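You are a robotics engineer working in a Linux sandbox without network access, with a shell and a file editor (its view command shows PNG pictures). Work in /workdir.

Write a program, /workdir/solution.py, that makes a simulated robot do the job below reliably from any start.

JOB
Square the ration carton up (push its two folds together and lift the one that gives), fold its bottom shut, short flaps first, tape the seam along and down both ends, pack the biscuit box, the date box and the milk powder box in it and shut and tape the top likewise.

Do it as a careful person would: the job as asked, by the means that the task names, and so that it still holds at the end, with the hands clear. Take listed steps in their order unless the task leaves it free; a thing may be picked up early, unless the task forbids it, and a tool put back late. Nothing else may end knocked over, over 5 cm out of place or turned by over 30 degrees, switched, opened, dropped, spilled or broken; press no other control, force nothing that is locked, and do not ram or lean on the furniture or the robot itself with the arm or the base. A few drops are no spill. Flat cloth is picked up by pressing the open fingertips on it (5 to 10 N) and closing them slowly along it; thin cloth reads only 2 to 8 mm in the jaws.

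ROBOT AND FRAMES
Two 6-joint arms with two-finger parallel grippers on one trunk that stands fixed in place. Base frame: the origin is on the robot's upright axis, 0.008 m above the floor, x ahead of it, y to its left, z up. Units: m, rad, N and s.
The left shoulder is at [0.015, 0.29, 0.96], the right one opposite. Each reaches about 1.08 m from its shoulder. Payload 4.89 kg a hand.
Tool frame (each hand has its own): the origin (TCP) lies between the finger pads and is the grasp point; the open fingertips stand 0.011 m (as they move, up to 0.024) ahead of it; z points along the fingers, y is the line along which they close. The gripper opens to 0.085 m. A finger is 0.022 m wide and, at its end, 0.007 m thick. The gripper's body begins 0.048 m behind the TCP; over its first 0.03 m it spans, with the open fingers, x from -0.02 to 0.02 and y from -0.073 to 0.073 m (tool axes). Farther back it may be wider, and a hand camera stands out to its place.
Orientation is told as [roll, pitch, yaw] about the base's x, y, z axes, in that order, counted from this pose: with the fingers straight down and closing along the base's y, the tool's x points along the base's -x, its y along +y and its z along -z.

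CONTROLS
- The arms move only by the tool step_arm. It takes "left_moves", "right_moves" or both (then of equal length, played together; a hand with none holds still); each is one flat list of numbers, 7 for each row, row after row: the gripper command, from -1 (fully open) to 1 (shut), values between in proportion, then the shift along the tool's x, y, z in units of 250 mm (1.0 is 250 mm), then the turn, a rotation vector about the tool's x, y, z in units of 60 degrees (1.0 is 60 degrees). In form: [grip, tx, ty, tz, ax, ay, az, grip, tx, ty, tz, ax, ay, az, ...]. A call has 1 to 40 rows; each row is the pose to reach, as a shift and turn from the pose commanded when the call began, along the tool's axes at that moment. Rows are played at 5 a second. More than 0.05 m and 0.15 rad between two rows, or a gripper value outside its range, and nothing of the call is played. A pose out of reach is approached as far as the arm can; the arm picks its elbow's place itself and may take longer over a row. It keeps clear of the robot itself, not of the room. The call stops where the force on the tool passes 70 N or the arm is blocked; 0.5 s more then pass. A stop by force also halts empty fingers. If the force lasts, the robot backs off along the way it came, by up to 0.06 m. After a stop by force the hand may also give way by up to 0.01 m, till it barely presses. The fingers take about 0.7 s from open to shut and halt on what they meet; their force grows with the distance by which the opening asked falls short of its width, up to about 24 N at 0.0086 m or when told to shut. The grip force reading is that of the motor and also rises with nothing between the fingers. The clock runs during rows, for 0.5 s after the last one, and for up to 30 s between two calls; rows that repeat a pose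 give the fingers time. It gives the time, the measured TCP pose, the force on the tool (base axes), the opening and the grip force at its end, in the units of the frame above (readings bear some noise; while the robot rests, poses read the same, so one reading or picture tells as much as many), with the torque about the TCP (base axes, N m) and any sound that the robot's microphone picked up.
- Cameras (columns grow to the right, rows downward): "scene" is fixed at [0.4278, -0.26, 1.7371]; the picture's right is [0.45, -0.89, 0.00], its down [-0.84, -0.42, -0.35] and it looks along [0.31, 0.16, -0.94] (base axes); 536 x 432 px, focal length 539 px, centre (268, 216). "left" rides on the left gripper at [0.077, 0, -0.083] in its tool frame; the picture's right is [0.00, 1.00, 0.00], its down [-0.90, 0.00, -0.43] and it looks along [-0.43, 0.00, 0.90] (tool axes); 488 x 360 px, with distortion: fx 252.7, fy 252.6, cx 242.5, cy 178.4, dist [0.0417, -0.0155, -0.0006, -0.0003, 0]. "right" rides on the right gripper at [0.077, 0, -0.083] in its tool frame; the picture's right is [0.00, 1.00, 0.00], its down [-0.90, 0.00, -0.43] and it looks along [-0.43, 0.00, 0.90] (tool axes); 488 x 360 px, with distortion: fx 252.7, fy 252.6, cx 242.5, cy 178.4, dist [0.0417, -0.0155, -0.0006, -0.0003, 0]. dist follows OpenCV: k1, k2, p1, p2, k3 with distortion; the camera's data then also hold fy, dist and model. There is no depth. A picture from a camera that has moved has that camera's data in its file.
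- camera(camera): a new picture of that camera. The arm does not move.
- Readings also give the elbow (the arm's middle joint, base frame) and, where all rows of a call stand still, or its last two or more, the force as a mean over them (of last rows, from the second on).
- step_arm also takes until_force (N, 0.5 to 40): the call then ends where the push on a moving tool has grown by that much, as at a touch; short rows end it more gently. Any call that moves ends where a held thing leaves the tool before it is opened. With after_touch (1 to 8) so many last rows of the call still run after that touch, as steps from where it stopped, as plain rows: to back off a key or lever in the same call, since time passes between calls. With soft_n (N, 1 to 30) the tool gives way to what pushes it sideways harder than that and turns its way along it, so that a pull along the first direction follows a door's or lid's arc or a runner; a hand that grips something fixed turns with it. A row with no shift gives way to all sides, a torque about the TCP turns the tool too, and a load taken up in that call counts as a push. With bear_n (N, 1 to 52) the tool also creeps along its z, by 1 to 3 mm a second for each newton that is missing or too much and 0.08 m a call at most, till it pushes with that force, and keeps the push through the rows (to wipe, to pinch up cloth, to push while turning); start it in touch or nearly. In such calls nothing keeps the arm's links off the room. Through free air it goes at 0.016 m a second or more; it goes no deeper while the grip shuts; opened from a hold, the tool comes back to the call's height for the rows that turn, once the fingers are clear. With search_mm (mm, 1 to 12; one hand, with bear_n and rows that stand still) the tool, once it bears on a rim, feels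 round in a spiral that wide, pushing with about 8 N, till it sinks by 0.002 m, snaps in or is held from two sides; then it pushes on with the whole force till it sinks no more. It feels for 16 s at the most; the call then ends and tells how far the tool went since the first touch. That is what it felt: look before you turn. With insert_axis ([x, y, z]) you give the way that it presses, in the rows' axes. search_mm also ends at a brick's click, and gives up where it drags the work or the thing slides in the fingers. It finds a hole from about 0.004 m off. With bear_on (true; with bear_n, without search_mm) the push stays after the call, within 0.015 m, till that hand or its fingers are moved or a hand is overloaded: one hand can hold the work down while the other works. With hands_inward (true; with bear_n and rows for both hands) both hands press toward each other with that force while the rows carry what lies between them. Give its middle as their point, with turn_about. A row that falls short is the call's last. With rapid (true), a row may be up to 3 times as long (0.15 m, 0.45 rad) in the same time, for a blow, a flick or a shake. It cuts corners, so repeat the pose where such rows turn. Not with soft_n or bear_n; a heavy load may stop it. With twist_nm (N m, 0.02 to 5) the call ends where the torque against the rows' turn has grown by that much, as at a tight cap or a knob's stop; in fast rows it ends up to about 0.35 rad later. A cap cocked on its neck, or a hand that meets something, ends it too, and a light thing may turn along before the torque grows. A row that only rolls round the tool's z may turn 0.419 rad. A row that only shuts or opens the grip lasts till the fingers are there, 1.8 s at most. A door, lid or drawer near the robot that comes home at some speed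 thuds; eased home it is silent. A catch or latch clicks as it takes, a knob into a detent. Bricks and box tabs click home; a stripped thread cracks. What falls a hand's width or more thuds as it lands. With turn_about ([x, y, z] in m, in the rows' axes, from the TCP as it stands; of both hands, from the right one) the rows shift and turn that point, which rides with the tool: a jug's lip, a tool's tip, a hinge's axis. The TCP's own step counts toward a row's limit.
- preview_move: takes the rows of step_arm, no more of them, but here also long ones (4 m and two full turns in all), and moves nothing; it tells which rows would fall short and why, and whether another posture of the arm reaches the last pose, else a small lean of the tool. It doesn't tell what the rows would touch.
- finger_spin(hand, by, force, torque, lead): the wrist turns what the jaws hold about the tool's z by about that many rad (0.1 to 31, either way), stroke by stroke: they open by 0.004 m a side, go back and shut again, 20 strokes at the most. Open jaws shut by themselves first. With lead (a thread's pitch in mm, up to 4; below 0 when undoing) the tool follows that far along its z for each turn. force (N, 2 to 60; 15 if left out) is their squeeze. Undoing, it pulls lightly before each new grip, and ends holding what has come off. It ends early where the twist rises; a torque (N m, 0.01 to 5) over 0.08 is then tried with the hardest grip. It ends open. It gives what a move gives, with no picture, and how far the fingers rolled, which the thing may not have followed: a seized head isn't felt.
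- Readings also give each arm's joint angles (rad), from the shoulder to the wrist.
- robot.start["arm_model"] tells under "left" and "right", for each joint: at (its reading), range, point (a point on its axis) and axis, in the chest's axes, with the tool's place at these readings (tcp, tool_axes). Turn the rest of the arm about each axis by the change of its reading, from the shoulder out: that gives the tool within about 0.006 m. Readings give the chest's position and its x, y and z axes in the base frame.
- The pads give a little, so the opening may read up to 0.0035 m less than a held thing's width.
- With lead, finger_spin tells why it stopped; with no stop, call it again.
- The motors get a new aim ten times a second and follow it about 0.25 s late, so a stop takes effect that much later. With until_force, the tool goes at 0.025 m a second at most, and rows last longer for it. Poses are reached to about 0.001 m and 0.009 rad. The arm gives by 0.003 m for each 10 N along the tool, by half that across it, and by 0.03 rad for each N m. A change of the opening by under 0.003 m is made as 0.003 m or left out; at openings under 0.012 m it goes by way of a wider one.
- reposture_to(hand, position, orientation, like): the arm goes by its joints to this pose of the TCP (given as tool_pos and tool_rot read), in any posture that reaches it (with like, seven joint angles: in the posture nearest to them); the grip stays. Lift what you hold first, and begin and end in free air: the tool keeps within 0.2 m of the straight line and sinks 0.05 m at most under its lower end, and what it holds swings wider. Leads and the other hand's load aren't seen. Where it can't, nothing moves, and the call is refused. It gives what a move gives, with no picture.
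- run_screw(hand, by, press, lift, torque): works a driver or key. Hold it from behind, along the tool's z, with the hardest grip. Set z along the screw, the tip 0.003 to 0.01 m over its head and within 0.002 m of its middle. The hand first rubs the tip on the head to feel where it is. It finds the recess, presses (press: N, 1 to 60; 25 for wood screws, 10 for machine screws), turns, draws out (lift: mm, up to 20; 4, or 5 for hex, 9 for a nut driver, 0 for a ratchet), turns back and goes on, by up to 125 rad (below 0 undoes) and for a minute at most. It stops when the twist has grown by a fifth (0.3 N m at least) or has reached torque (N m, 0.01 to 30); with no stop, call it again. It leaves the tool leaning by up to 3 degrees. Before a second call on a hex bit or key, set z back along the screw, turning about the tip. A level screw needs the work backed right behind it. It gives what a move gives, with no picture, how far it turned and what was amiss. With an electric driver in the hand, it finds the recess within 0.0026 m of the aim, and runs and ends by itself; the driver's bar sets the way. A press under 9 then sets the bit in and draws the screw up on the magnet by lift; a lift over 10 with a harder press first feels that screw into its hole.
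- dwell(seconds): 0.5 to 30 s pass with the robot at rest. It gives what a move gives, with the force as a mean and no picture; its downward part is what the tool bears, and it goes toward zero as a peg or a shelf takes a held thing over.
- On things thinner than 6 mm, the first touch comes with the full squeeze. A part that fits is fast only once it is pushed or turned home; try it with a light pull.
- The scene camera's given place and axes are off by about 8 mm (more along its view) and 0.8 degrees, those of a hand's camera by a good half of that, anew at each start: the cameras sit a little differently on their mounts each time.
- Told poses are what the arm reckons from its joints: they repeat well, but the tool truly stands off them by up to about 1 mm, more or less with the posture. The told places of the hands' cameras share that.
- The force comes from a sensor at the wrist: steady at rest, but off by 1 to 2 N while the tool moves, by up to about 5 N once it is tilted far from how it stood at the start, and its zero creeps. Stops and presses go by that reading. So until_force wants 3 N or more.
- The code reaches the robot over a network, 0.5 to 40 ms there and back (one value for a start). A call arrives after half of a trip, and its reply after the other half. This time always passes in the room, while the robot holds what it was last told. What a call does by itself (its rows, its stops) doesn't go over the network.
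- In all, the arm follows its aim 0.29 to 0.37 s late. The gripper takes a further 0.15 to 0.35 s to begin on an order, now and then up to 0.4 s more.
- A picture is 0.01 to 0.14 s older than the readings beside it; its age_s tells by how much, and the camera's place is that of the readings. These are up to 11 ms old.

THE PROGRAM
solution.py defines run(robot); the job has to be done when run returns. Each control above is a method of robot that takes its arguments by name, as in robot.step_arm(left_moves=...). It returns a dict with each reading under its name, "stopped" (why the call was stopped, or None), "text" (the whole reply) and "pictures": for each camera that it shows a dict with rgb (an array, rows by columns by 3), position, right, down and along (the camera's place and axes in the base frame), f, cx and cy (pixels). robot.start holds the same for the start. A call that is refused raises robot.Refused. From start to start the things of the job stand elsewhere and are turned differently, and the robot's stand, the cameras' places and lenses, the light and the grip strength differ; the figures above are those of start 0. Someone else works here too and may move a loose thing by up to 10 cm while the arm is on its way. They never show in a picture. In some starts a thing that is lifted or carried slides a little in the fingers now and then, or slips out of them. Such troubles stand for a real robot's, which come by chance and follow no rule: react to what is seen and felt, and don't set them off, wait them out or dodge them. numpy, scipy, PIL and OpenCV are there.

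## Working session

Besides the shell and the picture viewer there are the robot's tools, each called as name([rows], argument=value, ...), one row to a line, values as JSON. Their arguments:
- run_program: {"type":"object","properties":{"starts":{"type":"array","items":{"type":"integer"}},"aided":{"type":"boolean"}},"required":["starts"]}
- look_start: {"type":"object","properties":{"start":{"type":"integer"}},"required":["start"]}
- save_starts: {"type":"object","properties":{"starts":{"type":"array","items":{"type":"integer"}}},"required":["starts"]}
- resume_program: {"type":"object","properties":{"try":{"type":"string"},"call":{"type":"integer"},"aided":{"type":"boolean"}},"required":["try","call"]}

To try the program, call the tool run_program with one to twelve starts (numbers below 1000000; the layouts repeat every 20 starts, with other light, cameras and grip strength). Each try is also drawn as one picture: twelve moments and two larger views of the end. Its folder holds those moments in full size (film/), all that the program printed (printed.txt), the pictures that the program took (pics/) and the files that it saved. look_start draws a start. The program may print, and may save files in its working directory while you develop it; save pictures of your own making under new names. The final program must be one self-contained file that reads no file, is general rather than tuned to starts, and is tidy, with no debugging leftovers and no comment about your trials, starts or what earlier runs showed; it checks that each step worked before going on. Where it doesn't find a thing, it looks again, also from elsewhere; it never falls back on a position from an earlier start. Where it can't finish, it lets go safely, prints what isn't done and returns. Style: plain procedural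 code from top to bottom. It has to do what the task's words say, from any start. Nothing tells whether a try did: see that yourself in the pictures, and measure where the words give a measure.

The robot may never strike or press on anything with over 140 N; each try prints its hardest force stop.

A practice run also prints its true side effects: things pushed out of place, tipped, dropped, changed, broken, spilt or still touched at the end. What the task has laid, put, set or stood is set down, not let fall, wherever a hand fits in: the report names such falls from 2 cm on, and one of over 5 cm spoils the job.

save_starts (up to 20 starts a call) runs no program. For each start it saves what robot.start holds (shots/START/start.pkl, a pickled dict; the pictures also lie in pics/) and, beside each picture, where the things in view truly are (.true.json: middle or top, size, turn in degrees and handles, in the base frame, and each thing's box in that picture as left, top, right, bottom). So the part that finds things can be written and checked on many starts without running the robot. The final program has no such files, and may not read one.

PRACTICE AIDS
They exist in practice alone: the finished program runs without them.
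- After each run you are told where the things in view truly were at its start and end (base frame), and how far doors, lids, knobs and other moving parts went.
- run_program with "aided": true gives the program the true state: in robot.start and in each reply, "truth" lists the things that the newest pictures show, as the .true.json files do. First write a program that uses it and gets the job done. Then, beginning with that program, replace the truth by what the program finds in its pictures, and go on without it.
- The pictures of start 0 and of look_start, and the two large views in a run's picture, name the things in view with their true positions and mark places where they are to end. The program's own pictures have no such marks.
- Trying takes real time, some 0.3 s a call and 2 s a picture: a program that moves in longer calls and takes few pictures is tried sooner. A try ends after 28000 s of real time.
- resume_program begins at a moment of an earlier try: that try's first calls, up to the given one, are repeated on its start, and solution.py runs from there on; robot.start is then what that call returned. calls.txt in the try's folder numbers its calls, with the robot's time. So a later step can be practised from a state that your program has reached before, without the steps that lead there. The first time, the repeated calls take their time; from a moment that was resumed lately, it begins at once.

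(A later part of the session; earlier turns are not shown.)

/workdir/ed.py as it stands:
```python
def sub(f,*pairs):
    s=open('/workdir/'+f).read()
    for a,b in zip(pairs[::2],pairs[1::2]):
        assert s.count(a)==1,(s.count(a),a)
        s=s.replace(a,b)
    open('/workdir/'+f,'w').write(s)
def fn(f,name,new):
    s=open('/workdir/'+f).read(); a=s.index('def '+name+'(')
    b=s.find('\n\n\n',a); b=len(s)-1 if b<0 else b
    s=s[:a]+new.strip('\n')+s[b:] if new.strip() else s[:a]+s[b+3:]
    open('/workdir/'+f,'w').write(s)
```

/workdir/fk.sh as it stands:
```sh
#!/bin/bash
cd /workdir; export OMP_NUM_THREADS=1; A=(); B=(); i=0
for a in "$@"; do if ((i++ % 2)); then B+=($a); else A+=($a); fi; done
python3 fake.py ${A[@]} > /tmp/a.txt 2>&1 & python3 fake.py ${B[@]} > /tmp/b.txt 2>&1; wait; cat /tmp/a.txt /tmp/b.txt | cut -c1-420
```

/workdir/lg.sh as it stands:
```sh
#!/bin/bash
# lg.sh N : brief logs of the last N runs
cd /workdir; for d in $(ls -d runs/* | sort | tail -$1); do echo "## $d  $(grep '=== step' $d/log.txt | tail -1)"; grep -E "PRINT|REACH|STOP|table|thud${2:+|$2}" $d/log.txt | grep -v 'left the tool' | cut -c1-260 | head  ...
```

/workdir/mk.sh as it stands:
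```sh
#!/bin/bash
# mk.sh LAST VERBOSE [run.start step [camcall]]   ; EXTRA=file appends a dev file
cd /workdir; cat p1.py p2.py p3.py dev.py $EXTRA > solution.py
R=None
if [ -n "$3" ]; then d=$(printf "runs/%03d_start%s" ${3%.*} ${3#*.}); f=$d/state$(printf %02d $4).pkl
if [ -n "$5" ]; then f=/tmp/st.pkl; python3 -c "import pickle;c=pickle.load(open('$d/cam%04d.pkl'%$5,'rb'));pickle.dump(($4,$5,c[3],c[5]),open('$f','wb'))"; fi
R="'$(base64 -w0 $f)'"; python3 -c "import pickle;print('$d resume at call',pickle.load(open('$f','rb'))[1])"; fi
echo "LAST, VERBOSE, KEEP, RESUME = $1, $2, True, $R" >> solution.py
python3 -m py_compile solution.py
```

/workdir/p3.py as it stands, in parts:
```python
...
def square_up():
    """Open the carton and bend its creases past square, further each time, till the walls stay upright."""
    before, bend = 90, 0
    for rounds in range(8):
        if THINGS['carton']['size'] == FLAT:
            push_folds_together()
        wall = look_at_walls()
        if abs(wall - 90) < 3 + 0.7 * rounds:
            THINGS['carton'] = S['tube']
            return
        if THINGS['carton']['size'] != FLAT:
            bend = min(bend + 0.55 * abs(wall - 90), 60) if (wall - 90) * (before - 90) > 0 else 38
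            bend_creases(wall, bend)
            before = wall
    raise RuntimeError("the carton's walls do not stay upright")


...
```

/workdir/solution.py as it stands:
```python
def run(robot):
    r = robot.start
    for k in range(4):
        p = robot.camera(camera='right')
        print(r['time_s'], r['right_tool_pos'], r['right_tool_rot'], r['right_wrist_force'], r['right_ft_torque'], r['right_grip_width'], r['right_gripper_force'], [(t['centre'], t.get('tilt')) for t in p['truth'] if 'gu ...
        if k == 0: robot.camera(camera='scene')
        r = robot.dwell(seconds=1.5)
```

```bash
cd /workdir && time ./fk.sh 0 1 2 3 4 5 6 7 8 9 10 11 12 13 14 15 16 17 18 19
```

```text
0 {s: [ 0.69 -0.09] -78 m0.025, c: [0.53 0.01] 160 m0.026, parks: 3, gun: [(0, 48, 0)@0.00, (0, 48, 0)@0.00]} t=1212 cpu=13
2 {s: [ 0.69 -0.08] -79 m0.025, c: [0.55 0.03] 160 m0.026, parks: 3, gun: [(0, 48, 0)@0.00, (0, 48, 0)@0.00]} t=1219 cpu=10 
      reach right (0.011, 'square_up:1278/bend_creases:1254/go:385')
4 {s: [ 0.51 -0.13] -85 m0.024, c: [ 0.5  -0.01] 142 m0.023, parks: 3, gun: [(0, 48, 8)@0.00, (0, 48, 8)@0.00]} t=1105 cpu=22 
      back leftsquare_up (-0.201, 'square_up:1278/bend_creases:1250/go:385')
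6 {s: [ 0.71 -0.16] -84 m0.024, c: [ 0.65 -0.07] 170 m0.026, parks: 2, gun: [(0, 48, 0)@0.00, (0, 48, 0)@0.00]} t=1201 cpu=9
8 {s: [ 0.6  -0.27] -89 m0.024, c: [0.53 0.01] 160 m0.026, parks: 3, gun: [(0, 48, 0)@0.00, (0, 48, 0)@0.00]} t=1092 cpu=8
10 {s: [ 0.6  -0.22] -88 m0.028, c: [0.55 0.03] 160 m0.026, parks: 3, gun: [(0, 48, 0)@0.00, (0, 48, 0)@0.00]} t=1101 cpu=7
12 {s: [ 0.55 -0.16] -86 m0.028, c: [0.53 0.03] 150 m0.026, parks: 3, gun: [(0, 48, 0)@0.00, (0, 48, 0)@0.00]} t=1141 cpu=9
14 {s: [ 0.54 -0.26] -96 m0.025, c: [0.53 0.01] 160 m0.026, parks: 3, gun: [(0, 48, 0)@0.00, (0, 48, 0)@0.00]} t=1059 cpu=7
16 {s: [ 0.52 -0.23] -94 m0.028, c: [ 0.52 -0.02] 142 m0.025, parks: 2, gun: [(0, 48, 0)@0.00, (0, 48, 0)@0.00]} t=1067 cpu=22
18 {s: [ 0.49 -0.08] -90 m0.027, c: [0.53 0.01] 160 m0.026, parks: 2, gun: [(0, 32, -8)@0.00, (0, 48, 0)@0.08, (0, 48, 0)@0.07, (0, 32, -8)@0.07]} t=1149 cpu=9 
      back leftsquare_up (-0.201, 'square_up:1272/look_at_walls:1226/go:385')
1 {s: [ 0.55 -0.29] -102 m0.028, c: [0.53 0.01] 160 m0.026, parks: 3, gun: [(0, 44, 0)@0.00, (0, 44, 0)@0.00]} t=1101 cpu=16 
      stand (0.0, 'put_gun_back:1147/set_gun_down:1126')
3 {s: [ 0.54 -0.2 ] -92 m0.028, c: [0.53 0.03] 150 m0.026, parks: 2, gun: [(0, 48, 0)@0.00, (0, 48, 0)@0.00]} t=1090 cpu=10
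5 {s: [ 0.51 -0.14] -86 m0.026, c: [ 0.51 -0.  ] 156 m0.019, parks: 2, gun: [(0, 40, 4)@0.00, (0, 40, 4)@0.00]} t=1068 cpu=22 
      back leftsquare_up (-0.197, 'square_up:1272/look_at_walls:1226/go:385') 
      leaflet (0.001, 'tip_carton:1316/tip_over:1297') 
      back rightput_gun_back (-0.192, 'put_gun_back:1147/set_gun_down:1125/go:385')
7 {s: [ 0.5  -0.14] -93 m0.028, c: [0.53 0.01] 160 m0.026, parks: 2, gun: [(0, 20, 0)@0.00, (0, 48, 0)@0.14, (0, 48, 0)@0.11, (0, 20, 0)@0.11]} t=1144 cpu=11 
      back leftsquare_up (-0.194, 'square_up:1272/look_at_walls:1226/go:385') 
      back rightput_gun_back (-0.192, 'put_gun_back:1147/set_gun_down:1125/go:385') 
      stand (-0.005, 'put_gun_back:1147/set_gun_down:1126')
9 {s: [ 0.64 -0.17] -92 m0.028, c: [0.57 0.03] 160 m0.026, parks: 3, gun: [(0, 48, 0)@0.00, (0, 48, 0)@0.00]} t=1133 cpu=7
11 {s: [ 0.71 -0.2 ] -93 m0.020, c: [ 0.68 -0.11] 170 m0.014, parks: 2, gun: [(0, 48, -8)@0.00, (0, 48, -8)@0.00]} t=1120 cpu=31
   go right [ 0.42 -0.55  1.2 ] [0.537 0.397 0.976] [-0.704 -0.301  1.676  1.375  1.571 -0.704] None 0.08500000000000002 -1.0 [True, True, True]
   !! no clear way for the right hand [('square_up', 1278), ('bend_creases', 1254), ('go', 71), ('go', 384), ('require', 50), ('require', 231)]
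13 {s: [0.47 0.06] -102 m0.019, c: [ 0.45 -0.01] 140 m0.008, parks: 3} t=387 cpu=28 
      back leftsquare_up (-0.221, 'square_up:1278/bend_creases:1250/go:385') 
      reach left (-0.052, 'square_up:1278/bend_creases:1251') 
      stand (0.002, 'square_up:1278/bend_creases:1253')
15 {s: [ 0.52 -0.18] -88 m0.024, c: [ 0.5  -0.01] 142 m0.023, parks: 3, gun: [(0, 48, 0)@0.00, (0, 48, 0)@0.00]} t=1100 cpu=14 
      back leftsquare_up (-0.192, 'square_up:1278/bend_creases:1250/go:385') 
      back rightput_gun_back (-0.186, 'put_gun_back:1147/set_gun_down:1125/go:385')
17 {s: [ 0.51 -0.14] -99 m0.022, c: [0.53 0.03] 150 m0.026, parks: 3, gun: [(0, 48, 0)@0.00, (0, 48, 0)@0.00]} t=1118 cpu=11 
      back rightput_gun_back (-0.188, 'put_gun_back:1147/set_gun_down:1125/go:385')
   !! there is no room on the table to work on the carton [('choose_sites', 1179), ('find_site', 63), ('find_site', 858), ('require', 50), ('require', 231)]
19 {} t=95 cpu=2 
      back rightchoose_sites (-0.193, 'choose_sites:1179/look_at:882/go:385')
real	2m32.013s
user	4m25.581s
sys	0m0.469s
```

```bash
cd /workdir && cat fake.py; grep -E "site|table" runs/056_start39/log.txt | head; ls runs | sed 's/.*start//' | sort -n | uniq | tr '\n' ' '
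```

```text
# kinematic dry run: python3 fake.py layout[:seed]... ; a run id like 42.13 uses its survey pictures
import pickle, sys, time, traceback, inspect
exec(open('p1.py').read()+open('p2.py').read()+open('p3.py').read())
np.set_printoptions(precision=3,suppress=True,linewidth=200)
class Refused(Exception): pass
W={}
def where():
    return '/'.join('%s:%d'%(f.name,f.lineno) for f in traceback.extract_stack() if f.filename=='<string>' and f.name not in ('run','attempt','play','move','nudge','approach','go_home'))
def note(k,v,lim):
    if v<lim and v<W.get(k,(9,))[0]: W[k]=(round(float(v),3),where())
class Robot:
    Refused=Refused
    def __init__(s): s.P={h:home(h) for h in SIDE}; s.t=0; s.start=s.reply()
    def reply(s):
        r={'stopped':None,'text':'heard: rip, rip, snap','time_s':s.t}
        for h in SIDE:
            r.update({h+'_tool_pos':s.P[h][0],h+'_tool_rot':Rotation.from_matrix(s.P[h][1]@np.diag([-1,1,-1.])).as_euler('xyz'),h+'_wrist_force':np.zeros(3),h+'_grip_width':0.022,h+'_gripper_force':5})
        return r
    def dwell(s,seconds): s.t+=seconds; return s.reply()
    def step_arm(s,until_force=None,**m):
        m={k[:-6]:np.reshape(v,(-1,7)) for k,v in m.items()}; P0=dict(s.P); s.t+=0.5
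        for i in range(len(next(iter(m.values())))):
            s.t+=0.2
            for h,r in m.items():
                p=P0[h][0]+P0[h][1]@r[i,1:4]*0.25,P0[h][1]@Rotation.from_rotvec(r[i,4:]*np.radians(60)).as_matrix()
                if np.linalg.norm(p[0]-s.P[h][0])>0.05 or Rotation.from_matrix(p[1].T@s.P[h][1]).magnitude()>0.15 or abs(r[i,0])>1: raise Refused('row '+where())
                s.P[h]=p
            A={h:arm_balls(h,s.P[h],S['load'][h]) for h in SIDE}
            for h in m:
                q=joints(h,s.P[h]); note('reach '+h,-9 if q is None else np.minimum(q-JOINT_RANGE[:,0],JOINT_RANGE[:,1]-q).min(),0.02)
                if q is None: continue
                a=A[h]
                for n in THINGS:
                    if n in S['load'].values(): continue
                    b=a if n=='leaflet' else a[:24] if n=='carton' else a[[*range(26),30]]+[0,0,0.017*(n=='tape gun'),0]
                    note(n,(distance(b[:,:3],THINGS[n])-b[:,3]).min(),0.005) if not (n=='carton' and 'pack' in where()) else 0
                note('back '+h+where().split(':')[0],(a[:,0]-a[:,3]).min(),-0.185)
                note('stand',(np.maximum(a[:,0]-0.18,a[:,2]-0.82)-a[:,3]).min(),0.005)
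            if all(a is not None for a in A.values()): note('arms',arms_apart(A['left'][:31],A['right'][:31]),0.003)
        return s.reply()
def see(pic,name,guess,reach):
    t=THINGS.get(name) or T0[name]
    if name=='carton' and t['size']!=guess['size']: return None
    return dict(t,fit=0.8,heel=0)
picture=see_hold=lambda c:None
see_table=lambda p:TB
def press(ways,force,reach=0): nudge({h:w*0.008 for h,w in ways.items()},0.004) if 'lay_tape' not in where() or reach else 0
push=lambda w:9
_rq=require
def require(c,t): _rq(c or 'lie flat' in t,t)
def plan(name,zones):
    im=np.full((330,420,3),255,np.uint8); px=lambda P:np.stack([(0.85-P[...,1])/0.004,(1.3-P[...,0])/0.004],-1).round().astype(np.int32)
    for f,col in [(S['table top'],(0,160,0))]+[(z,(255,0,0)) for z in zones]+[(t,(0,0,255)) for t in THINGS.values()]:
        cv2.polylines(im,[px(f['at']+(np.array([[-.5,-.5,0],[.5,-.5,0],[.5,.5,0],[-.5,.5,0]])*f['size'])@block_axes(f).T)],True,col,1)
    for h in SIDE: cv2.circle(im,tuple(map(int,px(shoulder(h)))),int(0.9/0.004),(150,150,150),1)
    cv2.imwrite('v/plan%s.png'%name,im)
_move=move
def move(g,step=0.04,until_force=None):
    _move(g,max(step,0.02),until_force); return until_force==6
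def touch_down(h,d,force=4): nudge({h:-(0.06 if d==0.11 else 0.012)*UP}); return True
_fs=find_site
def find_site(*a):
    f=_fs(*a); SITES.setdefault(a[1].__name__[0],'%s %.0f m%.3f'%(f['at'][:2].round(2),angle_from(heading(0),f['axis']),min(site_gaps(f,a[1])))); return f
def see_walls(p,g): return g,WALLS.pop(0)
_pg=pick_gun
def pick_gun(g,grasp): 'gun' in SITES or pickle.dump(({k:v for k,v in S.items() if k!='robot'},THINGS),open('v/atgun%s.pkl'%arg,'wb')); SITES.setdefault('gun',[]).append('%s@%.2f'%(grasp,offset(g,S['gun place']))); _pg(g,grasp)
GO=[0]
_go=go
def go(h,goal):
    GO[0]+=1
    try: _go(h,goal)
    except RuntimeError:
        a=surroundings(h); builtins.print('   go',h,S[h][0],goal[0],joints(h,S[h]),joints(h,goal),room(h,S[h],*a),room(h,goal,*a),[leg(h,S[h],shifted(S[h],z*UP)) is not None for z in (0.05,0.1,0.2)]); raise
_pb=park_box
def park_box(*a): SITES['parks']=SITES.get('parks',0)+1; plan(arg,a[1]); _pb(*a)
import builtins
def print(*a):
    e=sys.exc_info()[1]
    if e: builtins.print('   !!',e,[(f.name,f.lineno) for f in traceback.extract_tb(e.__traceback__)][1:]); raise SystemExit
for arg in sys.argv[1:]:
    s,_,seed=arg.partition(':'); S.clear(); W.clear(); SITES={}; WALLS=[23,80,108,100,90]; t0=time.time()
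    T0,TB=pickle.load(open(f'v/things{s}.pkl','rb'))
    if 'tape gun' not in T0:
        import json,glob
        g=[t for f in glob.glob(f'shots/{s}/pics/*.true.json') for t in (lambda j:j if isinstance(j,list) else j['things'])(json.load(open(f))) if 'gun' in t['name']]
        T0['tape gun']=dict(at=np.array([*g[0]['centre'][:2],0.74]),axis=heading(g[0]['yaw']),size=GUN_SIZE) if g else dict(at=T0['carton']['at']+0.33*T0['carton']['axis'],axis=leftward(T0['carton']['axis']),size=GUN_SIZE)
    if seed:
        g=np.random.default_rng(int(seed)); sh=np.append(g.normal(0,0.008,2),0)
        for t in (*T0.values(),TB): t['at']=t['at']+sh+np.append(g.normal(0,0.005,2),0); t['axis']=turn(UP,g.normal(0,1))@t['axis']
    R=Robot()
    try: run(R)
    except SystemExit: pass
    builtins.print(arg,str(SITES).replace("'",'').replace('array',''),'t=%.0f cpu=%.0f'%(R.t,time.time()-t0),*['\n      %s %s'%kv for kv in W.items()],flush=True)
  10 === step 1 feel_table t=10
  37 table 0.7390 [] {'scene': array([-12.1, -15.4,   0. ]), 'left': array([1.5, 5.4, 0.5]), 'right': array([4.7, 1.9, 1.4])}
  47 === step 5 choose_sites t=98
  53 site [ 0.543 -0.266] -104 off 0.080 margin 0.024 (0, 48, 0)
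  53 site [0.53 0.01] 160 off 0.020 margin 0.026 (0, 48, 0)
 390 === step 13 bring_to_site t=879
0 1 2 3 4 5 6 7 8 9 10 11 12 13 14 15 16 20 21 25 27 28 37 38 39 
```

```bash
cd /workdir && grep -h "walls" runs/062_*/log.txt | cut -c1-200; grep -h "walls" runs/06[01]_*/log.txt | cut -c1-200
```

```text
 126 walls [ 0.68  -0.016] -78.0 wall 24.0 ERR [-3.  1.] mm 0.0 deg bw=157
 151 walls [ 0.681 -0.021] -77.6 wall 83.8 ERR [3. 1.] mm 0.4 deg bw=99 rw=81
 174 walls [ 0.681 -0.021] -77.7 wall 86.5 ERR [2. 1.] mm 0.3 deg bw=96 rw=84
 111 walls [ 0.479 -0.058] -88.3 wall 24.9 None bw=156
 132 walls [ 0.478 -0.061] -87.9 wall 84.0 None bw=100 rw=80
 153 walls [ 0.478 -0.062] -87.6 wall 88.7 None bw=95 rw=85
 101 walls [ 0.503 -0.048] -93.1 wall 28.0 ERR [-3.  0.] mm -0.1 deg bw=157
 121 walls [ 0.499 -0.055] -92.7 wall 83.7 ERR [ 4. -4.] mm 0.3 deg bw=98 rw=82
 141 walls [ 0.499 -0.054] -93.0 wall 86.1 ERR [ 4. -4.] mm 0.0 deg bw=95 rw=85
 117 walls [ 0.514 -0.017] -100.5 wall 26.4 ERR [-4.  1.] mm -0.5 deg bw=156
 140 walls [ 0.513 -0.023] -100.4 wall 83.6 ERR [2. 1.] mm -0.4 deg bw=98 rw=82
 163 walls [ 0.514 -0.023] -100.1 wall 86.4 ERR [2. 1.] mm -0.1 deg bw=95 rw=85grep: runs/06[01]_*/log.txt: No such file or directory
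```

```bash
cd /workdir && cat > e.py <<'EOF'
from ed import *
sub('p3.py',"min(bend + 0.55 * abs(wall - 90), 60)","min(bend + abs(wall - 90), 60)")
EOF
python3 e.py; ./mk.sh 99 1
```

```text
(no output)
```

run_program(starts=[42,43,44,45,46,51,53,58])

```text
start 42: the program ran to its end; ended at 1391 s after 624 calls; force stops 0; side effects: none; picture: runs/064_start42/film.png
truly, at the start (base frame, m): ration carton middle [0.658, -0.137, 0.747], turned -69.0 degrees; biscuit box middle [0.456, 0.019, 0.763], turned 163.0 degrees; ration carton inside top [0.616, -0.153, 0.833], turned -69.0 degrees; date box middle [0.533, 0.101, 0.761], turned -44.0 degrees; milk powder box middle [0.654, 0.161, 0.765], turned 170.0 degrees; ration carton back bottom flap middle [0.632, -0.329, 0.756], turned to 0.0 degrees (shut 90.0, open 0.0); ration carton back wall middle [0.72, -0.295, 0.756], turned to 178.0 degrees (shut 90.0, open 0.0); ration carton back top flap middle [0.807, -0.261, 0.756], turned to 0.0 degrees (shut 90.0, open 0.0); red tape gun middle [0.924, -0.401, 0.774], turned 30.0 degrees; ration carton front bottom flap middle [0.571, -0.171, 0.747], turned to 0.0 degrees (shut 90.0, open 0.0); ration carton left bottom flap middle [0.561, -0.137, 0.754], turned to 0.0 degrees (shut 90.0, open 0.0); ration carton left wall middle [0.645, -0.104, 0.754], turned to 2.0 degrees (shut 90.0, open 0.0); ration carton left top flap middle [0.729, -0.071, 0.754], turned to 0.0 degrees (shut 90.0, open 0.0); ration carton front top flap middle [0.745, -0.103, 0.747], turned to 0.0 degrees (shut 90.0, open 0.0)
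truly, at the end (base frame, m): ration carton middle [0.512, -0.049, 0.797], turned 159.0 degrees; milk powder box middle [0.535, 0.025, 0.768], turned 70.0 degrees
truly, parts that move: ration carton back bottom flap turns from 90 (shut) to 0 (open) degrees: 0 at the start, 0 to 90.3 on the way, 90 at the end; ration carton back wall turns from 90 (shut) to 0 (open) degrees: 178 at the start, 49.1 to 178 on the way, 91.5 at the end; ration carton back top flap turns from 90 (shut) to 0 (open) degrees: 0 at the start, 0 to 90.3 on the way, 90.2 at the end; ration carton front bottom flap turns from 90 (shut) to 0 (open) degrees: 0 at the start, 0 to 90.3 on the way, 90 at the end; ration carton left bottom flap turns from 90 (shut) to 0 (open) degrees: 0 at the start, -0.2 to 92.5 on the way, 89.7 at the end; ration carton left wall turns from 90 (shut) to 0 (open) degrees: 2 at the start, 2 to 130.9 on the way, 88.5 at the end; ration carton left top flap turns from 90 (shut) to 0 (open) degrees: 0 at the start, 0 to 91.8 on the way, 90 at the end; ration carton front top flap turns from 90 (shut) to 0 (open) degrees: 0 at the start, -1.1 to 90.3 on the way, 90.2 at the end
Trying again, since the tape gun slipped out of the fingers
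The carton is packed and taped.

start 43: the program ran to its end; ended at 1469 s after 665 calls; force stops 0; side effects: none; picture: runs/064_start43/film.png
truly, at the start (base frame, m): ration carton middle [0.533, -0.178, 0.748], turned -82.0 degrees; biscuit box middle [0.33, 0.141, 0.764], turned 74.0 degrees; ration carton inside top [0.488, -0.184, 0.835], turned -82.0 degrees; date box middle [0.465, 0.098, 0.762], turned 60.0 degrees; milk powder box middle [0.633, 0.176, 0.766], turned -163.0 degrees; ration carton back top flap middle [0.65, -0.332, 0.758], turned to 0.0 degrees (shut 90.0, open 0.0); ration carton back wall middle [0.558, -0.346, 0.758], turned to 178.0 degrees (shut 90.0, open 0.0); red tape gun middle [0.635, -0.539, 0.775], turned 13.0 degrees; ration carton back bottom flap middle [0.465, -0.36, 0.758], turned to 0.0 degrees (shut 90.0, open 0.0); ration carton front top flap middle [0.625, -0.164, 0.748], turned to 0.0 degrees (shut 90.0, open 0.0); leaflet middle [0.853, -0.134, 0.879], turned -77.0 degrees; ration carton left top flap middle [0.616, -0.13, 0.755], turned to 0.0 degrees (shut 90.0, open 0.0); ration carton left wall middle [0.527, -0.143, 0.755], turned to 2.0 degrees (shut 90.0, open 0.0); ration carton front bottom flap middle [0.44, -0.192, 0.748], turned to 0.0 degrees (shut 90.0, open 0.0); ration carton left bottom flap middle [0.438, -0.156, 0.755], turned to 0.0 degrees (shut 90.0, open 0.0)
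truly, at the end (base frame, m): ration carton middle [0.496, -0.059, 0.798], turned 161.0 degrees; milk powder box middle [0.525, 0.014, 0.77], turned 71.0 degrees
truly, parts that move: ration carton back top flap turns from 90 (shut) to 0 (open) degrees: 0 at the start, 0 to 90.3 on the way, 90.2 at the end; ration carton back wall turns from 90 (shut) to 0 (open) degrees: 178 at the start, 48.2 to 178 on the way, 88.7 at the end; ration carton back bottom flap turns from 90 (shut) to 0 (open) degrees: 0 at the start, 0 to 90.3 on the way, 90 at the end; ration carton front top flap turns from 90 (shut) to 0 (open) degrees: 0 at the start, -0.4 to 90.3 on the way, 90.2 at the end; ration carton left top flap turns from 90 (shut) to 0 (open) degrees: 0 at the start, 0 to 92.3 on the way, 89.9 at the end; ration carton left wall turns from 90 (shut) to 0 (open) degrees: 2 at the start, 2 to 131.8 on the way, 91.3 at the end; ration carton front bottom flap turns from 90 (shut) to 0 (open) degrees: 0 at the start, 0 to 90.3 on the way, 90 at the end; ration carton left bottom flap turns from 90 (shut) to 0 (open) degrees: 0 at the start, -0.1 to 92.5 on the way, 89.7 at the end
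Trying again, since the fingers missed the milk powder box
Trying again, since the fingers met something on their way
The carton is packed and taped.

start 44: the program ran to its end; ended at 1682 s after 785 calls; force stops 0; side effects: none; picture: runs/064_start44/film.png
truly, at the start (base frame, m): biscuit box middle [0.472, 0.186, 0.764], turned 33.0 degrees; ration carton inside top [0.299, -0.043, 0.834], turned -84.0 degrees; date box middle [0.519, 0.054, 0.762], turned -174.0 degrees; milk powder box middle [0.625, 0.173, 0.766], turned -28.0 degrees; ration carton back top flap middle [0.454, -0.199, 0.758], turned to 0.0 degrees (shut 90.0, open 0.0); ration carton right top flap middle [0.453, -0.234, 0.751], turned to -0.0 degrees (shut 90.0, open 0.0); leaflet middle [0.779, -0.187, 0.879], turned -86.0 degrees; ration carton front top flap middle [0.437, -0.03, 0.748], turned to 0.0 degrees (shut 90.0, open 0.0); ration carton left top flap middle [0.43, 0.005, 0.755], turned to 0.0 degrees (shut 90.0, open 0.0); ration carton back wall middle [0.36, -0.208, 0.758], turned to 178.0 degrees (shut 90.0, open 0.0); ration carton right wall middle [0.364, -0.243, 0.751], turned to 2.0 degrees (shut 90.0, open 0.0); ration carton left wall middle [0.34, -0.004, 0.755], turned to 2.0 degrees (shut 90.0, open 0.0); ration carton back bottom flap middle [0.267, -0.217, 0.758], turned to 0.0 degrees (shut 90.0, open 0.0); ration carton right bottom flap middle [0.274, -0.252, 0.751], turned to -0.0 degrees (shut 90.0, open 0.0); ration carton front bottom flap middle [0.25, -0.048, 0.748], turned to 0.0 degrees (shut 90.0, open 0.0); ration carton left bottom flap middle [0.251, -0.013, 0.755], turned to 0.0 degrees (shut 90.0, open 0.0)
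truly, at the end (base frame, m): ration carton middle [0.447, -0.085, 0.798], turned 143.0 degrees; milk powder box middle [0.493, -0.024, 0.769], turned -126.0 degrees; red tape gun middle [0.504, -0.533, 0.775], turned 17.0 degrees
truly, parts that move: ration carton back top flap turns from 90 (shut) to 0 (open) degrees: 0 at the start, 0 to 90.3 on the way, 90 at the end; ration carton right top flap turns from 90 (shut) to 0 (open) degrees: -0 at the start, -0 to 92.7 on the way, 89.7 at the end; ration carton front top flap turns from 90 (shut) to 0 (open) degrees: 0 at the start, -1.9 to 90.3 on the way, 90 at the end; ration carton left top flap turns from 90 (shut) to 0 (open) degrees: 0 at the start, 0 to 92.9 on the way, 89.7 at the end; ration carton back wall turns from 90 (shut) to 0 (open) degrees: 178 at the start, 46 to 178 on the way, 91.1 at the end; ration carton right wall turns from 90 (shut) to 0 (open) degrees: 2 at the start, 2 to 134 on the way, 88.9 at the end; ration carton left wall turns from 90 (shut) to 0 (open) degrees: 2 at the start, 2 to 134 on the way, 88.9 at the end; ration carton back bottom flap turns from 90 (shut) to 0 (open) degrees: 0 at the start, 0 to 90.3 on the way, 90 at the end
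Trying again, since the tape does not take
The carton is packed and taped.

start 45: the program ran to its end; ended at 1421 s after 653 calls; force stops 0; side effects: none; picture: runs/064_start45/film.png
truly, at the start (base frame, m): ration carton middle [0.48, -0.117, 0.74], turned -88.0 degrees; biscuit box middle [0.435, 0.238, 0.756], turned -172.0 degrees; ration carton inside top [0.435, -0.119, 0.826], turned -88.0 degrees; date box middle [0.376, 0.088, 0.754], turned 76.0 degrees; milk powder box middle [0.591, 0.187, 0.758], turned 45.0 degrees; ration carton back wall middle [0.487, -0.287, 0.749], turned to 178.0 degrees (shut 90.0, open 0.0); ration carton back top flap middle [0.581, -0.283, 0.749], turned to 0.0 degrees (shut 90.0, open 0.0); ration carton front top flap middle [0.573, -0.113, 0.74], turned to 0.0 degrees (shut 90.0, open 0.0); ration carton left wall middle [0.478, -0.082, 0.747], turned to 2.0 degrees (shut 90.0, open 0.0); ration carton left top flap middle [0.568, -0.079, 0.747], turned to 0.0 degrees (shut 90.0, open 0.0); ration carton back bottom flap middle [0.393, -0.291, 0.749], turned to 0.0 degrees (shut 90.0, open 0.0); ration carton front bottom flap middle [0.386, -0.121, 0.74], turned to 0.0 degrees (shut 90.0, open 0.0); ration carton left bottom flap middle [0.388, -0.086, 0.747], turned to 0.0 degrees (shut 90.0, open 0.0); leaflet middle [0.812, -0.056, 0.871], turned -85.0 degrees; red tape gun middle [0.548, -0.479, 0.767], turned 16.0 degrees
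truly, at the end (base frame, m): ration carton middle [0.492, -0.133, 0.79], turned 169.0 degrees; milk powder box middle [0.507, -0.055, 0.761], turned -100.0 degrees
truly, parts that move: ration carton back wall turns from 90 (shut) to 0 (open) degrees: 178 at the start, 45 to 178 on the way, 90.4 at the end; ration carton back top flap turns from 90 (shut) to 0 (open) degrees: 0 at the start, 0 to 90.3 on the way, 90.3 at the end; ration carton front top flap turns from 90 (shut) to 0 (open) degrees: 0 at the start, -1.4 to 90.3 on the way, 90.2 at the end; ration carton left wall turns from 90 (shut) to 0 (open) degrees: 2 at the start, 2 to 135 on the way, 89.6 at the end; ration carton left top flap turns from 90 (shut) to 0 (open) degrees: 0 at the start, -0.4 to 91.7 on the way, 90 at the end; ration carton back bottom flap turns from 90 (shut) to 0 (open) degrees: 0 at the start, 0 to 90.3 on the way, 90 at the end; ration carton front bottom flap turns from 90 (shut) to 0 (open) degrees: 0 at the start, -0.6 to 90.3 on the way, 90 at the end; ration carton left bottom flap turns from 90 (shut) to 0 (open) degrees: 0 at the start, 0 to 92.2 on the way, 89.7 at the end
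The carton is packed and taped.

start 46: the program ran to its end; ended at 1551 s after 689 calls; force stops 0; side effects: none; picture: runs/064_start46/film.png
truly, at the start (base frame, m): ration carton middle [0.678, -0.129, 0.745], turned -39.0 degrees; biscuit box middle [0.425, 0.061, 0.762], turned -43.0 degrees; ration carton inside top [0.65, -0.164, 0.832], turned -39.0 degrees; date box middle [0.554, 0.058, 0.76], turned -105.0 degrees; milk powder box middle [0.636, 0.209, 0.764], turned -16.0 degrees; ration carton back bottom flap middle [0.751, -0.309, 0.755], turned to 0.0 degrees (shut 90.0, open 0.0); ration carton front bottom flap middle [0.619, -0.202, 0.745], turned to 0.0 degrees (shut 90.0, open 0.0); ration carton left bottom flap middle [0.594, -0.177, 0.752], turned to 0.0 degrees (shut 90.0, open 0.0); ration carton right bottom flap middle [0.781, -0.328, 0.748], turned to -0.0 degrees (shut 90.0, open 0.0); ration carton back wall middle [0.81, -0.236, 0.755], turned to 178.0 degrees (shut 90.0, open 0.0); ration carton left wall middle [0.651, -0.107, 0.752], turned to 2.0 degrees (shut 90.0, open 0.0); ration carton back top flap middle [0.869, -0.163, 0.755], turned to 0.0 degrees (shut 90.0, open 0.0); ration carton front top flap middle [0.738, -0.056, 0.745], turned to 0.0 degrees (shut 90.0, open 0.0); ration carton left top flap middle [0.708, -0.037, 0.752], turned to 0.0 degrees (shut 90.0, open 0.0); red tape gun middle [0.902, -0.424, 0.773], turned 54.0 degrees; leaflet middle [0.971, 0.088, 0.876], turned -58.0 degrees
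truly, at the end (base frame, m): ration carton middle [0.533, -0.075, 0.796], turned 171.0 degrees; milk powder box middle [0.547, 0.0, 0.767], turned -100.0 degrees
truly, parts that move: ration carton back bottom flap turns from 90 (shut) to 0 (open) degrees: 0 at the start, 0 to 90.3 on the way, 90 at the end; ration carton front bottom flap turns from 90 (shut) to 0 (open) degrees: 0 at the start, -0.5 to 90.3 on the way, 90 at the end; ration carton left bottom flap turns from 90 (shut) to 0 (open) degrees: 0 at the start, 0 to 92.7 on the way, 89.7 at the end; ration carton right bottom flap turns from 90 (shut) to 0 (open) degrees: -0 at the start, -4.1 to 92.9 on the way, 89.7 at the end; ration carton back wall turns from 90 (shut) to 0 (open) degrees: 178 at the start, 47.1 to 178 on the way, 88.3 at the end; ration carton left wall turns from 90 (shut) to 0 (open) degrees: 2 at the start, 2 to 132.9 on the way, 91.7 at the end; ration carton back top flap turns from 90 (shut) to 0 (open) degrees: 0 at the start, 0 to 90.3 on the way, 90.3 at the end; ration carton front top flap turns from 90 (shut) to 0 (open) degrees: 0 at the start, -0.5 to 90.3 on the way, 90.2 at the end
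The carton is packed and taped.

start 51: the program ran to its end; ended at 1374 s after 616 calls; force stops 0; side effects: none; picture: runs/064_start51/film.png
truly, at the start (base frame, m): ration carton middle [0.752, -0.181, 0.744], turned -118.0 degrees; biscuit box middle [0.819, 0.042, 0.76], turned -12.0 degrees; ration carton inside top [0.713, -0.16, 0.83], turned -118.0 degrees; date box middle [0.824, 0.218, 0.758], turned 150.0 degrees; milk powder box middle [0.936, -0.039, 0.762], turned 27.0 degrees; ration carton back bottom flap middle [0.589, -0.286, 0.754], turned to 0.0 degrees (shut 90.0, open 0.0); red tape gun middle [0.532, -0.514, 0.771], turned -35.0 degrees; ration carton back wall middle [0.671, -0.331, 0.754], turned to 178.0 degrees (shut 90.0, open 0.0); ration carton back top flap middle [0.754, -0.375, 0.754], turned to 0.0 degrees (shut 90.0, open 0.0); ration carton front bottom flap middle [0.67, -0.136, 0.744], turned to 0.0 degrees (shut 90.0, open 0.0); ration carton left bottom flap middle [0.69, -0.107, 0.751], turned to 0.0 degrees (shut 90.0, open 0.0); ration carton left wall middle [0.769, -0.15, 0.751], turned to 2.0 degrees (shut 90.0, open 0.0); ration carton front top flap middle [0.835, -0.226, 0.744], turned to 0.0 degrees (shut 90.0, open 0.0); leaflet middle [0.948, -0.451, 0.875], turned -124.0 degrees; ration carton left top flap middle [0.848, -0.193, 0.751], turned to 0.0 degrees (shut 90.0, open 0.0)
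truly, at the end (base frame, m): ration carton middle [0.652, -0.187, 0.794], turned 168.0 degrees; milk powder box middle [0.668, -0.111, 0.765], turned 79.0 degrees
truly, parts that move: ration carton back bottom flap turns from 90 (shut) to 0 (open) degrees: 0 at the start, 0 to 90.3 on the way, 90 at the end; ration carton back wall turns from 90 (shut) to 0 (open) degrees: 178 at the start, 50.5 to 178 on the way, 89.6 at the end; ration carton back top flap turns from 90 (shut) to 0 (open) degrees: 0 at the start, 0 to 90.3 on the way, 90.2 at the end; ration carton front bottom flap turns from 90 (shut) to 0 (open) degrees: 0 at the start, 0 to 90.3 on the way, 90 at the end; ration carton left bottom flap turns from 90 (shut) to 0 (open) degrees: 0 at the start, -0.2 to 92.5 on the way, 89.7 at the end; ration carton left wall turns from 90 (shut) to 0 (open) degrees: 2 at the start, 2 to 129.5 on the way, 90.4 at the end; ration carton front top flap turns from 90 (shut) to 0 (open) degrees: 0 at the start, -0.4 to 90.3 on the way, 90.1 at the end; ration carton left top flap turns from 90 (shut) to 0 (open) degrees: 0 at the start, 0 to 90.9 on the way, 90 at the end
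Trying again, since the milk powder box seems to have been moved
The carton is packed and taped.

start 53: the program ran to its end; ended at 1408 s after 665 calls; force stops 0; side effects: none; picture: runs/064_start53/film.png
truly, at the start (base frame, m): ration carton middle [0.42, -0.162, 0.739], turned -102.0 degrees; biscuit box middle [0.428, 0.172, 0.755], turned -135.0 degrees; ration carton inside top [0.376, -0.152, 0.825], turned -102.0 degrees; date box middle [0.458, 0.03, 0.753], turned 146.0 degrees; milk powder box middle [0.609, 0.2, 0.757], turned 28.0 degrees; leaflet middle [0.72, -0.188, 0.869], turned -85.0 degrees; ration carton front top flap middle [0.512, -0.182, 0.739], turned to 0.0 degrees (shut 90.0, open 0.0); ration carton left top flap middle [0.515, -0.146, 0.745], turned to 0.0 degrees (shut 90.0, open 0.0); ration carton back top flap middle [0.476, -0.348, 0.748], turned to 0.0 degrees (shut 90.0, open 0.0); ration carton left wall middle [0.427, -0.127, 0.745], turned to 2.0 degrees (shut 90.0, open 0.0); ration carton back wall middle [0.384, -0.328, 0.748], turned to 178.0 degrees (shut 90.0, open 0.0); ration carton left bottom flap middle [0.34, -0.109, 0.745], turned to 0.0 degrees (shut 90.0, open 0.0); ration carton front bottom flap middle [0.328, -0.142, 0.739], turned to 0.0 degrees (shut 90.0, open 0.0); ration carton back bottom flap middle [0.293, -0.308, 0.748], turned to 0.0 degrees (shut 90.0, open 0.0)
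truly, at the end (base frame, m): ration carton middle [0.391, -0.08, 0.789], turned 140.0 degrees; milk powder box middle [0.441, -0.021, 0.76], turned -129.0 degrees; red tape gun middle [0.41, -0.662, 0.766], turned 22.0 degrees
truly, parts that move: ration carton front top flap turns from 90 (shut) to 0 (open) degrees: 0 at the start, -1.1 to 90.3 on the way, 90.1 at the end; ration carton left top flap turns from 90 (shut) to 0 (open) degrees: 0 at the start, 0 to 92.5 on the way, 90 at the end; ration carton back top flap turns from 90 (shut) to 0 (open) degrees: 0 at the start, 0 to 90.3 on the way, 90.2 at the end; ration carton left wall turns from 90 (shut) to 0 (open) degrees: 2 at the start, 2 to 130.3 on the way, 89.5 at the end; ration carton back wall turns from 90 (shut) to 0 (open) degrees: 178 at the start, 49.7 to 178 on the way, 90.5 at the end; ration carton left bottom flap turns from 90 (shut) to 0 (open) degrees: 0 at the start, -0.1 to 91.8 on the way, 89.7 at the end; ration carton front bottom flap turns from 90 (shut) to 0 (open) degrees: 0 at the start, 0 to 90.3 on the way, 90 at the end; ration carton back bottom flap turns from 90 (shut) to 0 (open) degrees: 0 at the start, 0 to 90.3 on the way, 90 at the end
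Trying again, since the date box seems to have been moved
The carton is packed and taped.

start 58: the program ran to its end; ended at 5701 s after 1494 calls; force stops 0; side effects: none; picture: runs/064_start58/film.png
truly, at the start (base frame, m): ration carton middle [0.474, -0.043, 0.743], turned -90.0 degrees; biscuit box middle [0.426, 0.159, 0.759], turned -143.0 degrees; ration carton inside top [0.43, -0.043, 0.83], turned -90.0 degrees; date box middle [0.552, 0.279, 0.757], turned -138.0 degrees; milk powder box middle [0.695, 0.204, 0.761], turned 22.0 degrees; ration carton back top flap middle [0.569, -0.213, 0.753], turned to 0.0 degrees (shut 90.0, open 0.0); leaflet middle [0.868, -0.127, 0.874], turned -90.0 degrees; ration carton back wall middle [0.475, -0.213, 0.753], turned to 178.0 degrees (shut 90.0, open 0.0); ration carton front top flap middle [0.568, -0.043, 0.743], turned to 0.0 degrees (shut 90.0, open 0.0); ration carton left top flap middle [0.564, -0.008, 0.75], turned to 0.0 degrees (shut 90.0, open 0.0); ration carton left wall middle [0.474, -0.008, 0.75], turned to 2.0 degrees (shut 90.0, open 0.0); ration carton back bottom flap middle [0.381, -0.213, 0.753], turned to 0.0 degrees (shut 90.0, open 0.0); ration carton left bottom flap middle [0.384, -0.008, 0.75], turned to 0.0 degrees (shut 90.0, open 0.0); red tape gun middle [0.505, -0.484, 0.77], turned 10.0 degrees; ration carton front bottom flap middle [0.381, -0.044, 0.743], turned to 0.0 degrees (shut 90.0, open 0.0)
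truly, at the end (base frame, m): biscuit box middle [0.386, 0.238, 0.759], turned -143.0 degrees; ration carton inside top [0.448, -0.053, 0.83], turned -90.0 degrees; date box middle [0.552, 0.279, 0.757], turned -138.0 degrees; milk powder box middle [0.755, 0.243, 0.761], turned 22.0 degrees; red tape gun middle [0.505, -0.484, 0.77], turned 10.0 degrees
truly, parts that move: ration carton back top flap turns from 90 (shut) to 0 (open) degrees: 0 at the start, 0 to 0.1 on the way, 0.1 at the end; ration carton back wall turns from 90 (shut) to 0 (open) degrees: 178 at the start, 93.7 to 178 on the way, 158 at the end; ration carton front top flap turns from 90 (shut) to 0 (open) degrees: 0 at the start, 0 to 0 on the way, 0 at the end; ration carton left top flap turns from 90 (shut) to 0 (open) degrees: 0 at the start, 0 to 0.1 on the way, 0.1 at the end; ration carton left wall turns from 90 (shut) to 0 (open) degrees: 2 at the start, 2 to 86.3 on the way, 22 at the end; ration carton back bottom flap turns from 90 (shut) to 0 (open) degrees: 0 at the start, 0 to 0.1 on the way, 0.1 at the end; ration carton left bottom flap turns from 90 (shut) to 0 (open) degrees: 0 at the start, 0 to 0.1 on the way, 0.1 at the end; ration carton front bottom flap turns from 90 (shut) to 0 (open) degrees: 0 at the start, 0 to 0.2 on the way, -0 at the end
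Trying again, since the carton's walls do not stay upright
Trying again, since the carton's walls do not stay upright
Trying again, since the carton's walls do not stay upright
Trying again, since the carton's walls do not stay upright
Trying again, since the carton's walls do not stay upright
Trying again, since the carton's walls do not stay upright
Trying again, since the carton's walls do not stay upright
Stopped, since the carton's walls do not stay upright. Not done: squaring the carton up, standing it bottom up, shutting the bottom, taping the bottom, laying the tape gun down, tipping the carton on its end, standing it upright, bringing it within reach, packing the biscuit box, packing the date box, packing the milk powder box, shutting the top, taping the top, putting the tape gun back.
```

```bash
cd /workdir; ./lg.sh 8 "walls" 9 | cut -c1-240; sed -n '/step 6/,$p' runs/064_start58/log.txt | head -50 | cut -c1-200
```

```text
## runs/064_start42   606 === step 19 put_gun_back t=1329
   4 === step 1 feel_table t=2
  31 table 0.7448 [] {'scene': array([  8.3, -26.3,   0. ]), 'left': array([3.5, 2.1, 1.1]), 'right': array([-3. , -4.9, -0.9])}
 122 walls [0.649 0.054] -79.1 wall 23.4 None 
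 144 walls [0.651 0.046] -79.4 wall 87.5 None 
 484 PRINT Trying again, since the tape gun slipped out of the fingers [('tape_seam', 1429), ('go', 385), ('play', 284)] [[-1.5, 0.4, 7.0], [-2.2, 2.3, 0.3]]
 622 PRINT The carton is packed and taped.  
## runs/064_start43   646 === step 19 put_gun_back t=1405
   4 === step 1 feel_table t=3
  28 table 0.7450 [] {'scene': array([  6.6, -15.4,   0. ]), 'left': array([-1.9, -3.1, -0.6]), 'right': array([-1.6, -3.8, -0.5])}
  50 PRINT Trying again, since the fingers missed the milk powder box [('park_box', 1052), ('pick_box', 1016)] [[-0.6, 0.8, -0.5], [0.4, 0.1, -0.4]]
 124 walls [ 0.566 -0.096] -82.4 wall 25.2 None 
 145 walls [ 0.568 -0.105] -83.1 wall 84.8 None 
 166 walls [ 0.568 -0.104] -82.6 wall 89.6 None 
 454 PRINT Trying again, since the fingers met something on their way [('pack', 1473), ('spread_boxes', 1458), ('approach', 306), ('require', 231)] [[-0.5, -1.4, 0.0], [0.6, 0.4, -0.2]]
 662 PRINT The carton is packed and taped.  
## runs/064_start44   766 === step 19 put_gun_back t=1618
  10 === step 1 feel_table t=12
  37 table 0.7445 [] {'scene': array([-31.4,  -6.8,   0. ]), 'left': array([-3.7,  5.3, -1.1]), 'right': array([-1.8,  1.9, -0.5])}
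 133 walls [ 0.498 -0.019] -84.2 wall 28.1 None 
 154 walls [ 0.501 -0.026] -83.9 wall 83.2 None 
 175 walls [ 0.502 -0.016] -84.4 wall 89.7 None 
 636 PRINT Trying again, since the tape does not take [('tape_seam', 1446), ('lay_tape', 1613), ('lay_tape', 1416)] [[-2.7, -5.1, 21.4], [-1.4, 1.1, -7.4]]
 782 PRINT The carton is packed and taped.  
## runs/064_start45   633 === step 19 put_gun_back t=1356
   4 === step 1 feel_table t=3
  28 table 0.7367 [] {'scene': array([-1.7,  2.5,  0. ]), 'left': array([-0.2, -2.3, -0.1]), 'right': array([-0. ,  3.4, -0. ])}
 106 walls [ 0.497 -0.046] -88.0 wall 26.0 None 
 129 walls [ 0.498 -0.043] -88.2 wall 25.5 None 
 155 walls [ 0.498 -0.016] -82.0 wall 93.0 None 
 650 PRINT The carton is packed and taped.  
## runs/064_start46   672 === step 19 put_gun_back t=1490
   4 === step 1 feel_table t=3
  28 table 0.7421 [] {'scene': array([ 3.7, 17.2,  0. ]), 'left': array([-0.5,  0.5, -0.1]), 'right': array([3. , 3.8, 0.9])}
 134 walls [0.598 0.1  ] -70.7 wall 24.6 None 
 155 walls [0.601 0.093] -70.3 wall 85.7 None 
 177 walls [0.599 0.1  ] -70.1 wall 88.5 None 
 687 PRINT The carton is packed and taped.  
## runs/064_start51   598 === step 19 put_gun_back t=1320
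   4 === step 1 feel_table t=2
  30 table 0.7412 [] {'scene': array([-0.5,  0.8,  0. ]), 'left': array([ 2.8, -0.4,  0.8]), 'right': array([ 0.5, -4.3,  0.2])}
  59 PRINT Trying again, since the milk powder box seems to have been moved [('park_box', 1052), ('pick_box', 1006), ('confirm', 904)] [[0.2, -0.1, 0.0], [-0.7, 0.8, 0.4]]
 121 walls [ 0.749 -0.062] -91.6 wall 24.5 None 
 144 walls [ 0.749 -0.074] -91.3 wall 86.6 None 
 613 PRINT The carton is packed and taped.  
## runs/064_start53   649 === step 19 put_gun_back t=1347
   7 === step 1 feel_table t=8
  32 table 0.7356 [] {'scene': array([ 5.4, -4.6,  0. ]), 'left': array([-1.1, -0.3, -0.3]), 'right': array([-1.9,  1.2, -0.6])}
  64 PRINT Trying again, since the date box seems to have been moved [('park_box', 1052), ('pick_box', 1006), ('confirm', 904)] [[0.1, -0.4, -0.6], [0.2, 0.1, 0.1]]
 154 walls [0.483 0.144] -102.7 wall 22.8 None 
 174 walls [0.48  0.133] -102.5 wall 87.1 None 
 663 PRINT The carton is packed and taped.  
## runs/064_start58    36 === step 6 square_up t=97
   4 === step 1 feel_table t=3
  28 table 0.7402 [] {'scene': array([-2.4, -6.9,  0. ]), 'left': array([-1.3, -0.9, -0.4]), 'right': array([-2.1, -1.3, -0.6])}
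 101 walls [ 0.491 -0.05 ] -90.2 wall 23.2 None 
 122 walls [ 0.49 -0.05] -90.2 wall 22.9 None 
 143 walls [ 0.491 -0.05 ] -90.2 wall 23.4 None 
 164 walls [ 0.49 -0.05] -90.1 wall 22.7 None 
 185 walls [ 0.491 -0.05 ] -90.3 wall 22.6 None 
 206 walls [ 0.49  -0.051] -90.3 wall 22.6 None 
 227 walls [ 0.49  -0.051] -90.2 wall 23.3 None 
  36 === step 6 square_up t=97
  38 see carton [ 0.47  -0.131]  -90 h0.008 fit 0.76  
  41 see biscuit box [0.426 0.158]  -143 h0.036 fit 0.83  tilt None
  43 see biscuit box [0.426 0.16 ]  37 h0.036 fit 0.83  tilt None
  46 grip {'left': np.float64(0.047)} [(0.0493, 6.3)]
  51 grip {'left': np.float64(0.059)} [(0.0596, 0.1)]
  54 see milk powder box [0.696 0.203]  -158 h0.040 fit 0.84  tilt None
  56 see milk powder box [0.697 0.205]  22 h0.040 fit 0.83  tilt None
  59 grip {'left': np.float64(0.048999999999999995)} [(0.0513, 6.9)]
  64 grip {'left': np.float64(0.061)} [(0.0607, 0.0)]
  68 see carton [ 0.474 -0.128]  -90 h0.008 fit 0.50  
  73 press left 9.4/10 went 12.2 calls 4 [0.472 0.02  0.771]
  76 press right 10.7/10 went 7.9 calls 3 [ 0.469 -0.282  0.775]
  78 STOP stopped in row 3 (right hand): the held thing left the tool; the commanded pose is now the measured one
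  82 see carton [ 0.49  -0.131]  -90 h0.008 fit 0.77  
  85 see carton [ 0.492 -0.129]  -90 h0.008 fit 0.52  
  91 press left+right 33.4/32 went 14.9 calls 3 [0.491 0.084 0.764] [ 0.491 -0.346  0.765]
 101 walls [ 0.491 -0.05 ] -90.2 wall 23.2 None 
 108 press left 11.9/12 went 12.5 calls 4 [ 0.362 -0.102  0.768]
 122 walls [ 0.49 -0.05] -90.2 wall 22.9 None 
 129 press left 12.8/12 went 12.6 calls 4 [ 0.362 -0.102  0.768]
 143 walls [ 0.491 -0.05 ] -90.2 wall 23.4 None 
 150 press left 12.0/12 went 12.9 calls 4 [ 0.362 -0.102  0.768]
 164 walls [ 0.49 -0.05] -90.1 wall 22.7 None 
 171 press left 12.3/12 went 12.7 calls 4 [ 0.362 -0.101  0.768]
 185 walls [ 0.491 -0.05 ] -90.3 wall 22.6 None 
 192 press left 12.4/12 went 12.6 calls 4 [ 0.363 -0.102  0.768]
 206 walls [ 0.49  -0.051] -90.3 wall 22.6 None 
 213 press left 12.3/12 went 12.6 calls 4 [ 0.362 -0.102  0.768]
 227 walls [ 0.49  -0.051] -90.2 wall 23.3 None 
 234 press left 11.5/12 went 12.9 calls 4 [ 0.363 -0.102  0.768]
 248 walls [ 0.491 -0.051] -90.2 wall 23.0 None 
 255 press left 12.3/12 went 12.7 calls 4 [ 0.363 -0.102  0.768]
 264 PRINT Trying again, since the carton's walls do not stay upright [('square_up', 1280)] [[-0.1, -0.2, 0.1], [0.1, -0.3, 0.3]]
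 266 grip {'left': 0.052000000000000005} [(0.0519, 0.1)]
 267 grip {'right': 0.0624} [(0.0625, 0.0)]
 275 walls [ 0.491 -0.051] -90.3 wall 23.0 None 
 282 press left 12.2/12 went 12.8 calls 4 [ 0.362 -0.103  0.768]
 296 walls [ 0.491 -0.051] -90.1 wall 22.7 None 
 303 press left 12.3/12 went 12.7 calls 4 [ 0.362 -0.103  0.768]
 317 walls [ 0.491 -0.052] -90.2 wall 22.6 None 
 324 press left 12.5/12 went 12.5 calls 4 [ 0.362 -0.104  0.768]
 338 walls [ 0.49  -0.052] -90.2 wall 22.3 None 
 345 press left 12.3/12 went 12.2 calls 4 [ 0.362 -0.103  0.768]
 359 walls [ 0.491 -0.052] -90.3 wall 22.9 None 
 366 press left 11.0/12 went 13.0 calls 4 [ 0.362 -0.104  0.768]
 380 walls [ 0.491 -0.052] -90.4 wall 22.5 None 
 387 press left 11.8/12 went 12.6 calls 4 [ 0.362 -0.103  0.768]
 401 walls [ 0.49  -0.052] -90.2 wall 22.6 None 
 408 press left 12.7/12 went 12.4 calls 4 [ 0.362 -0.103  0.768]
```

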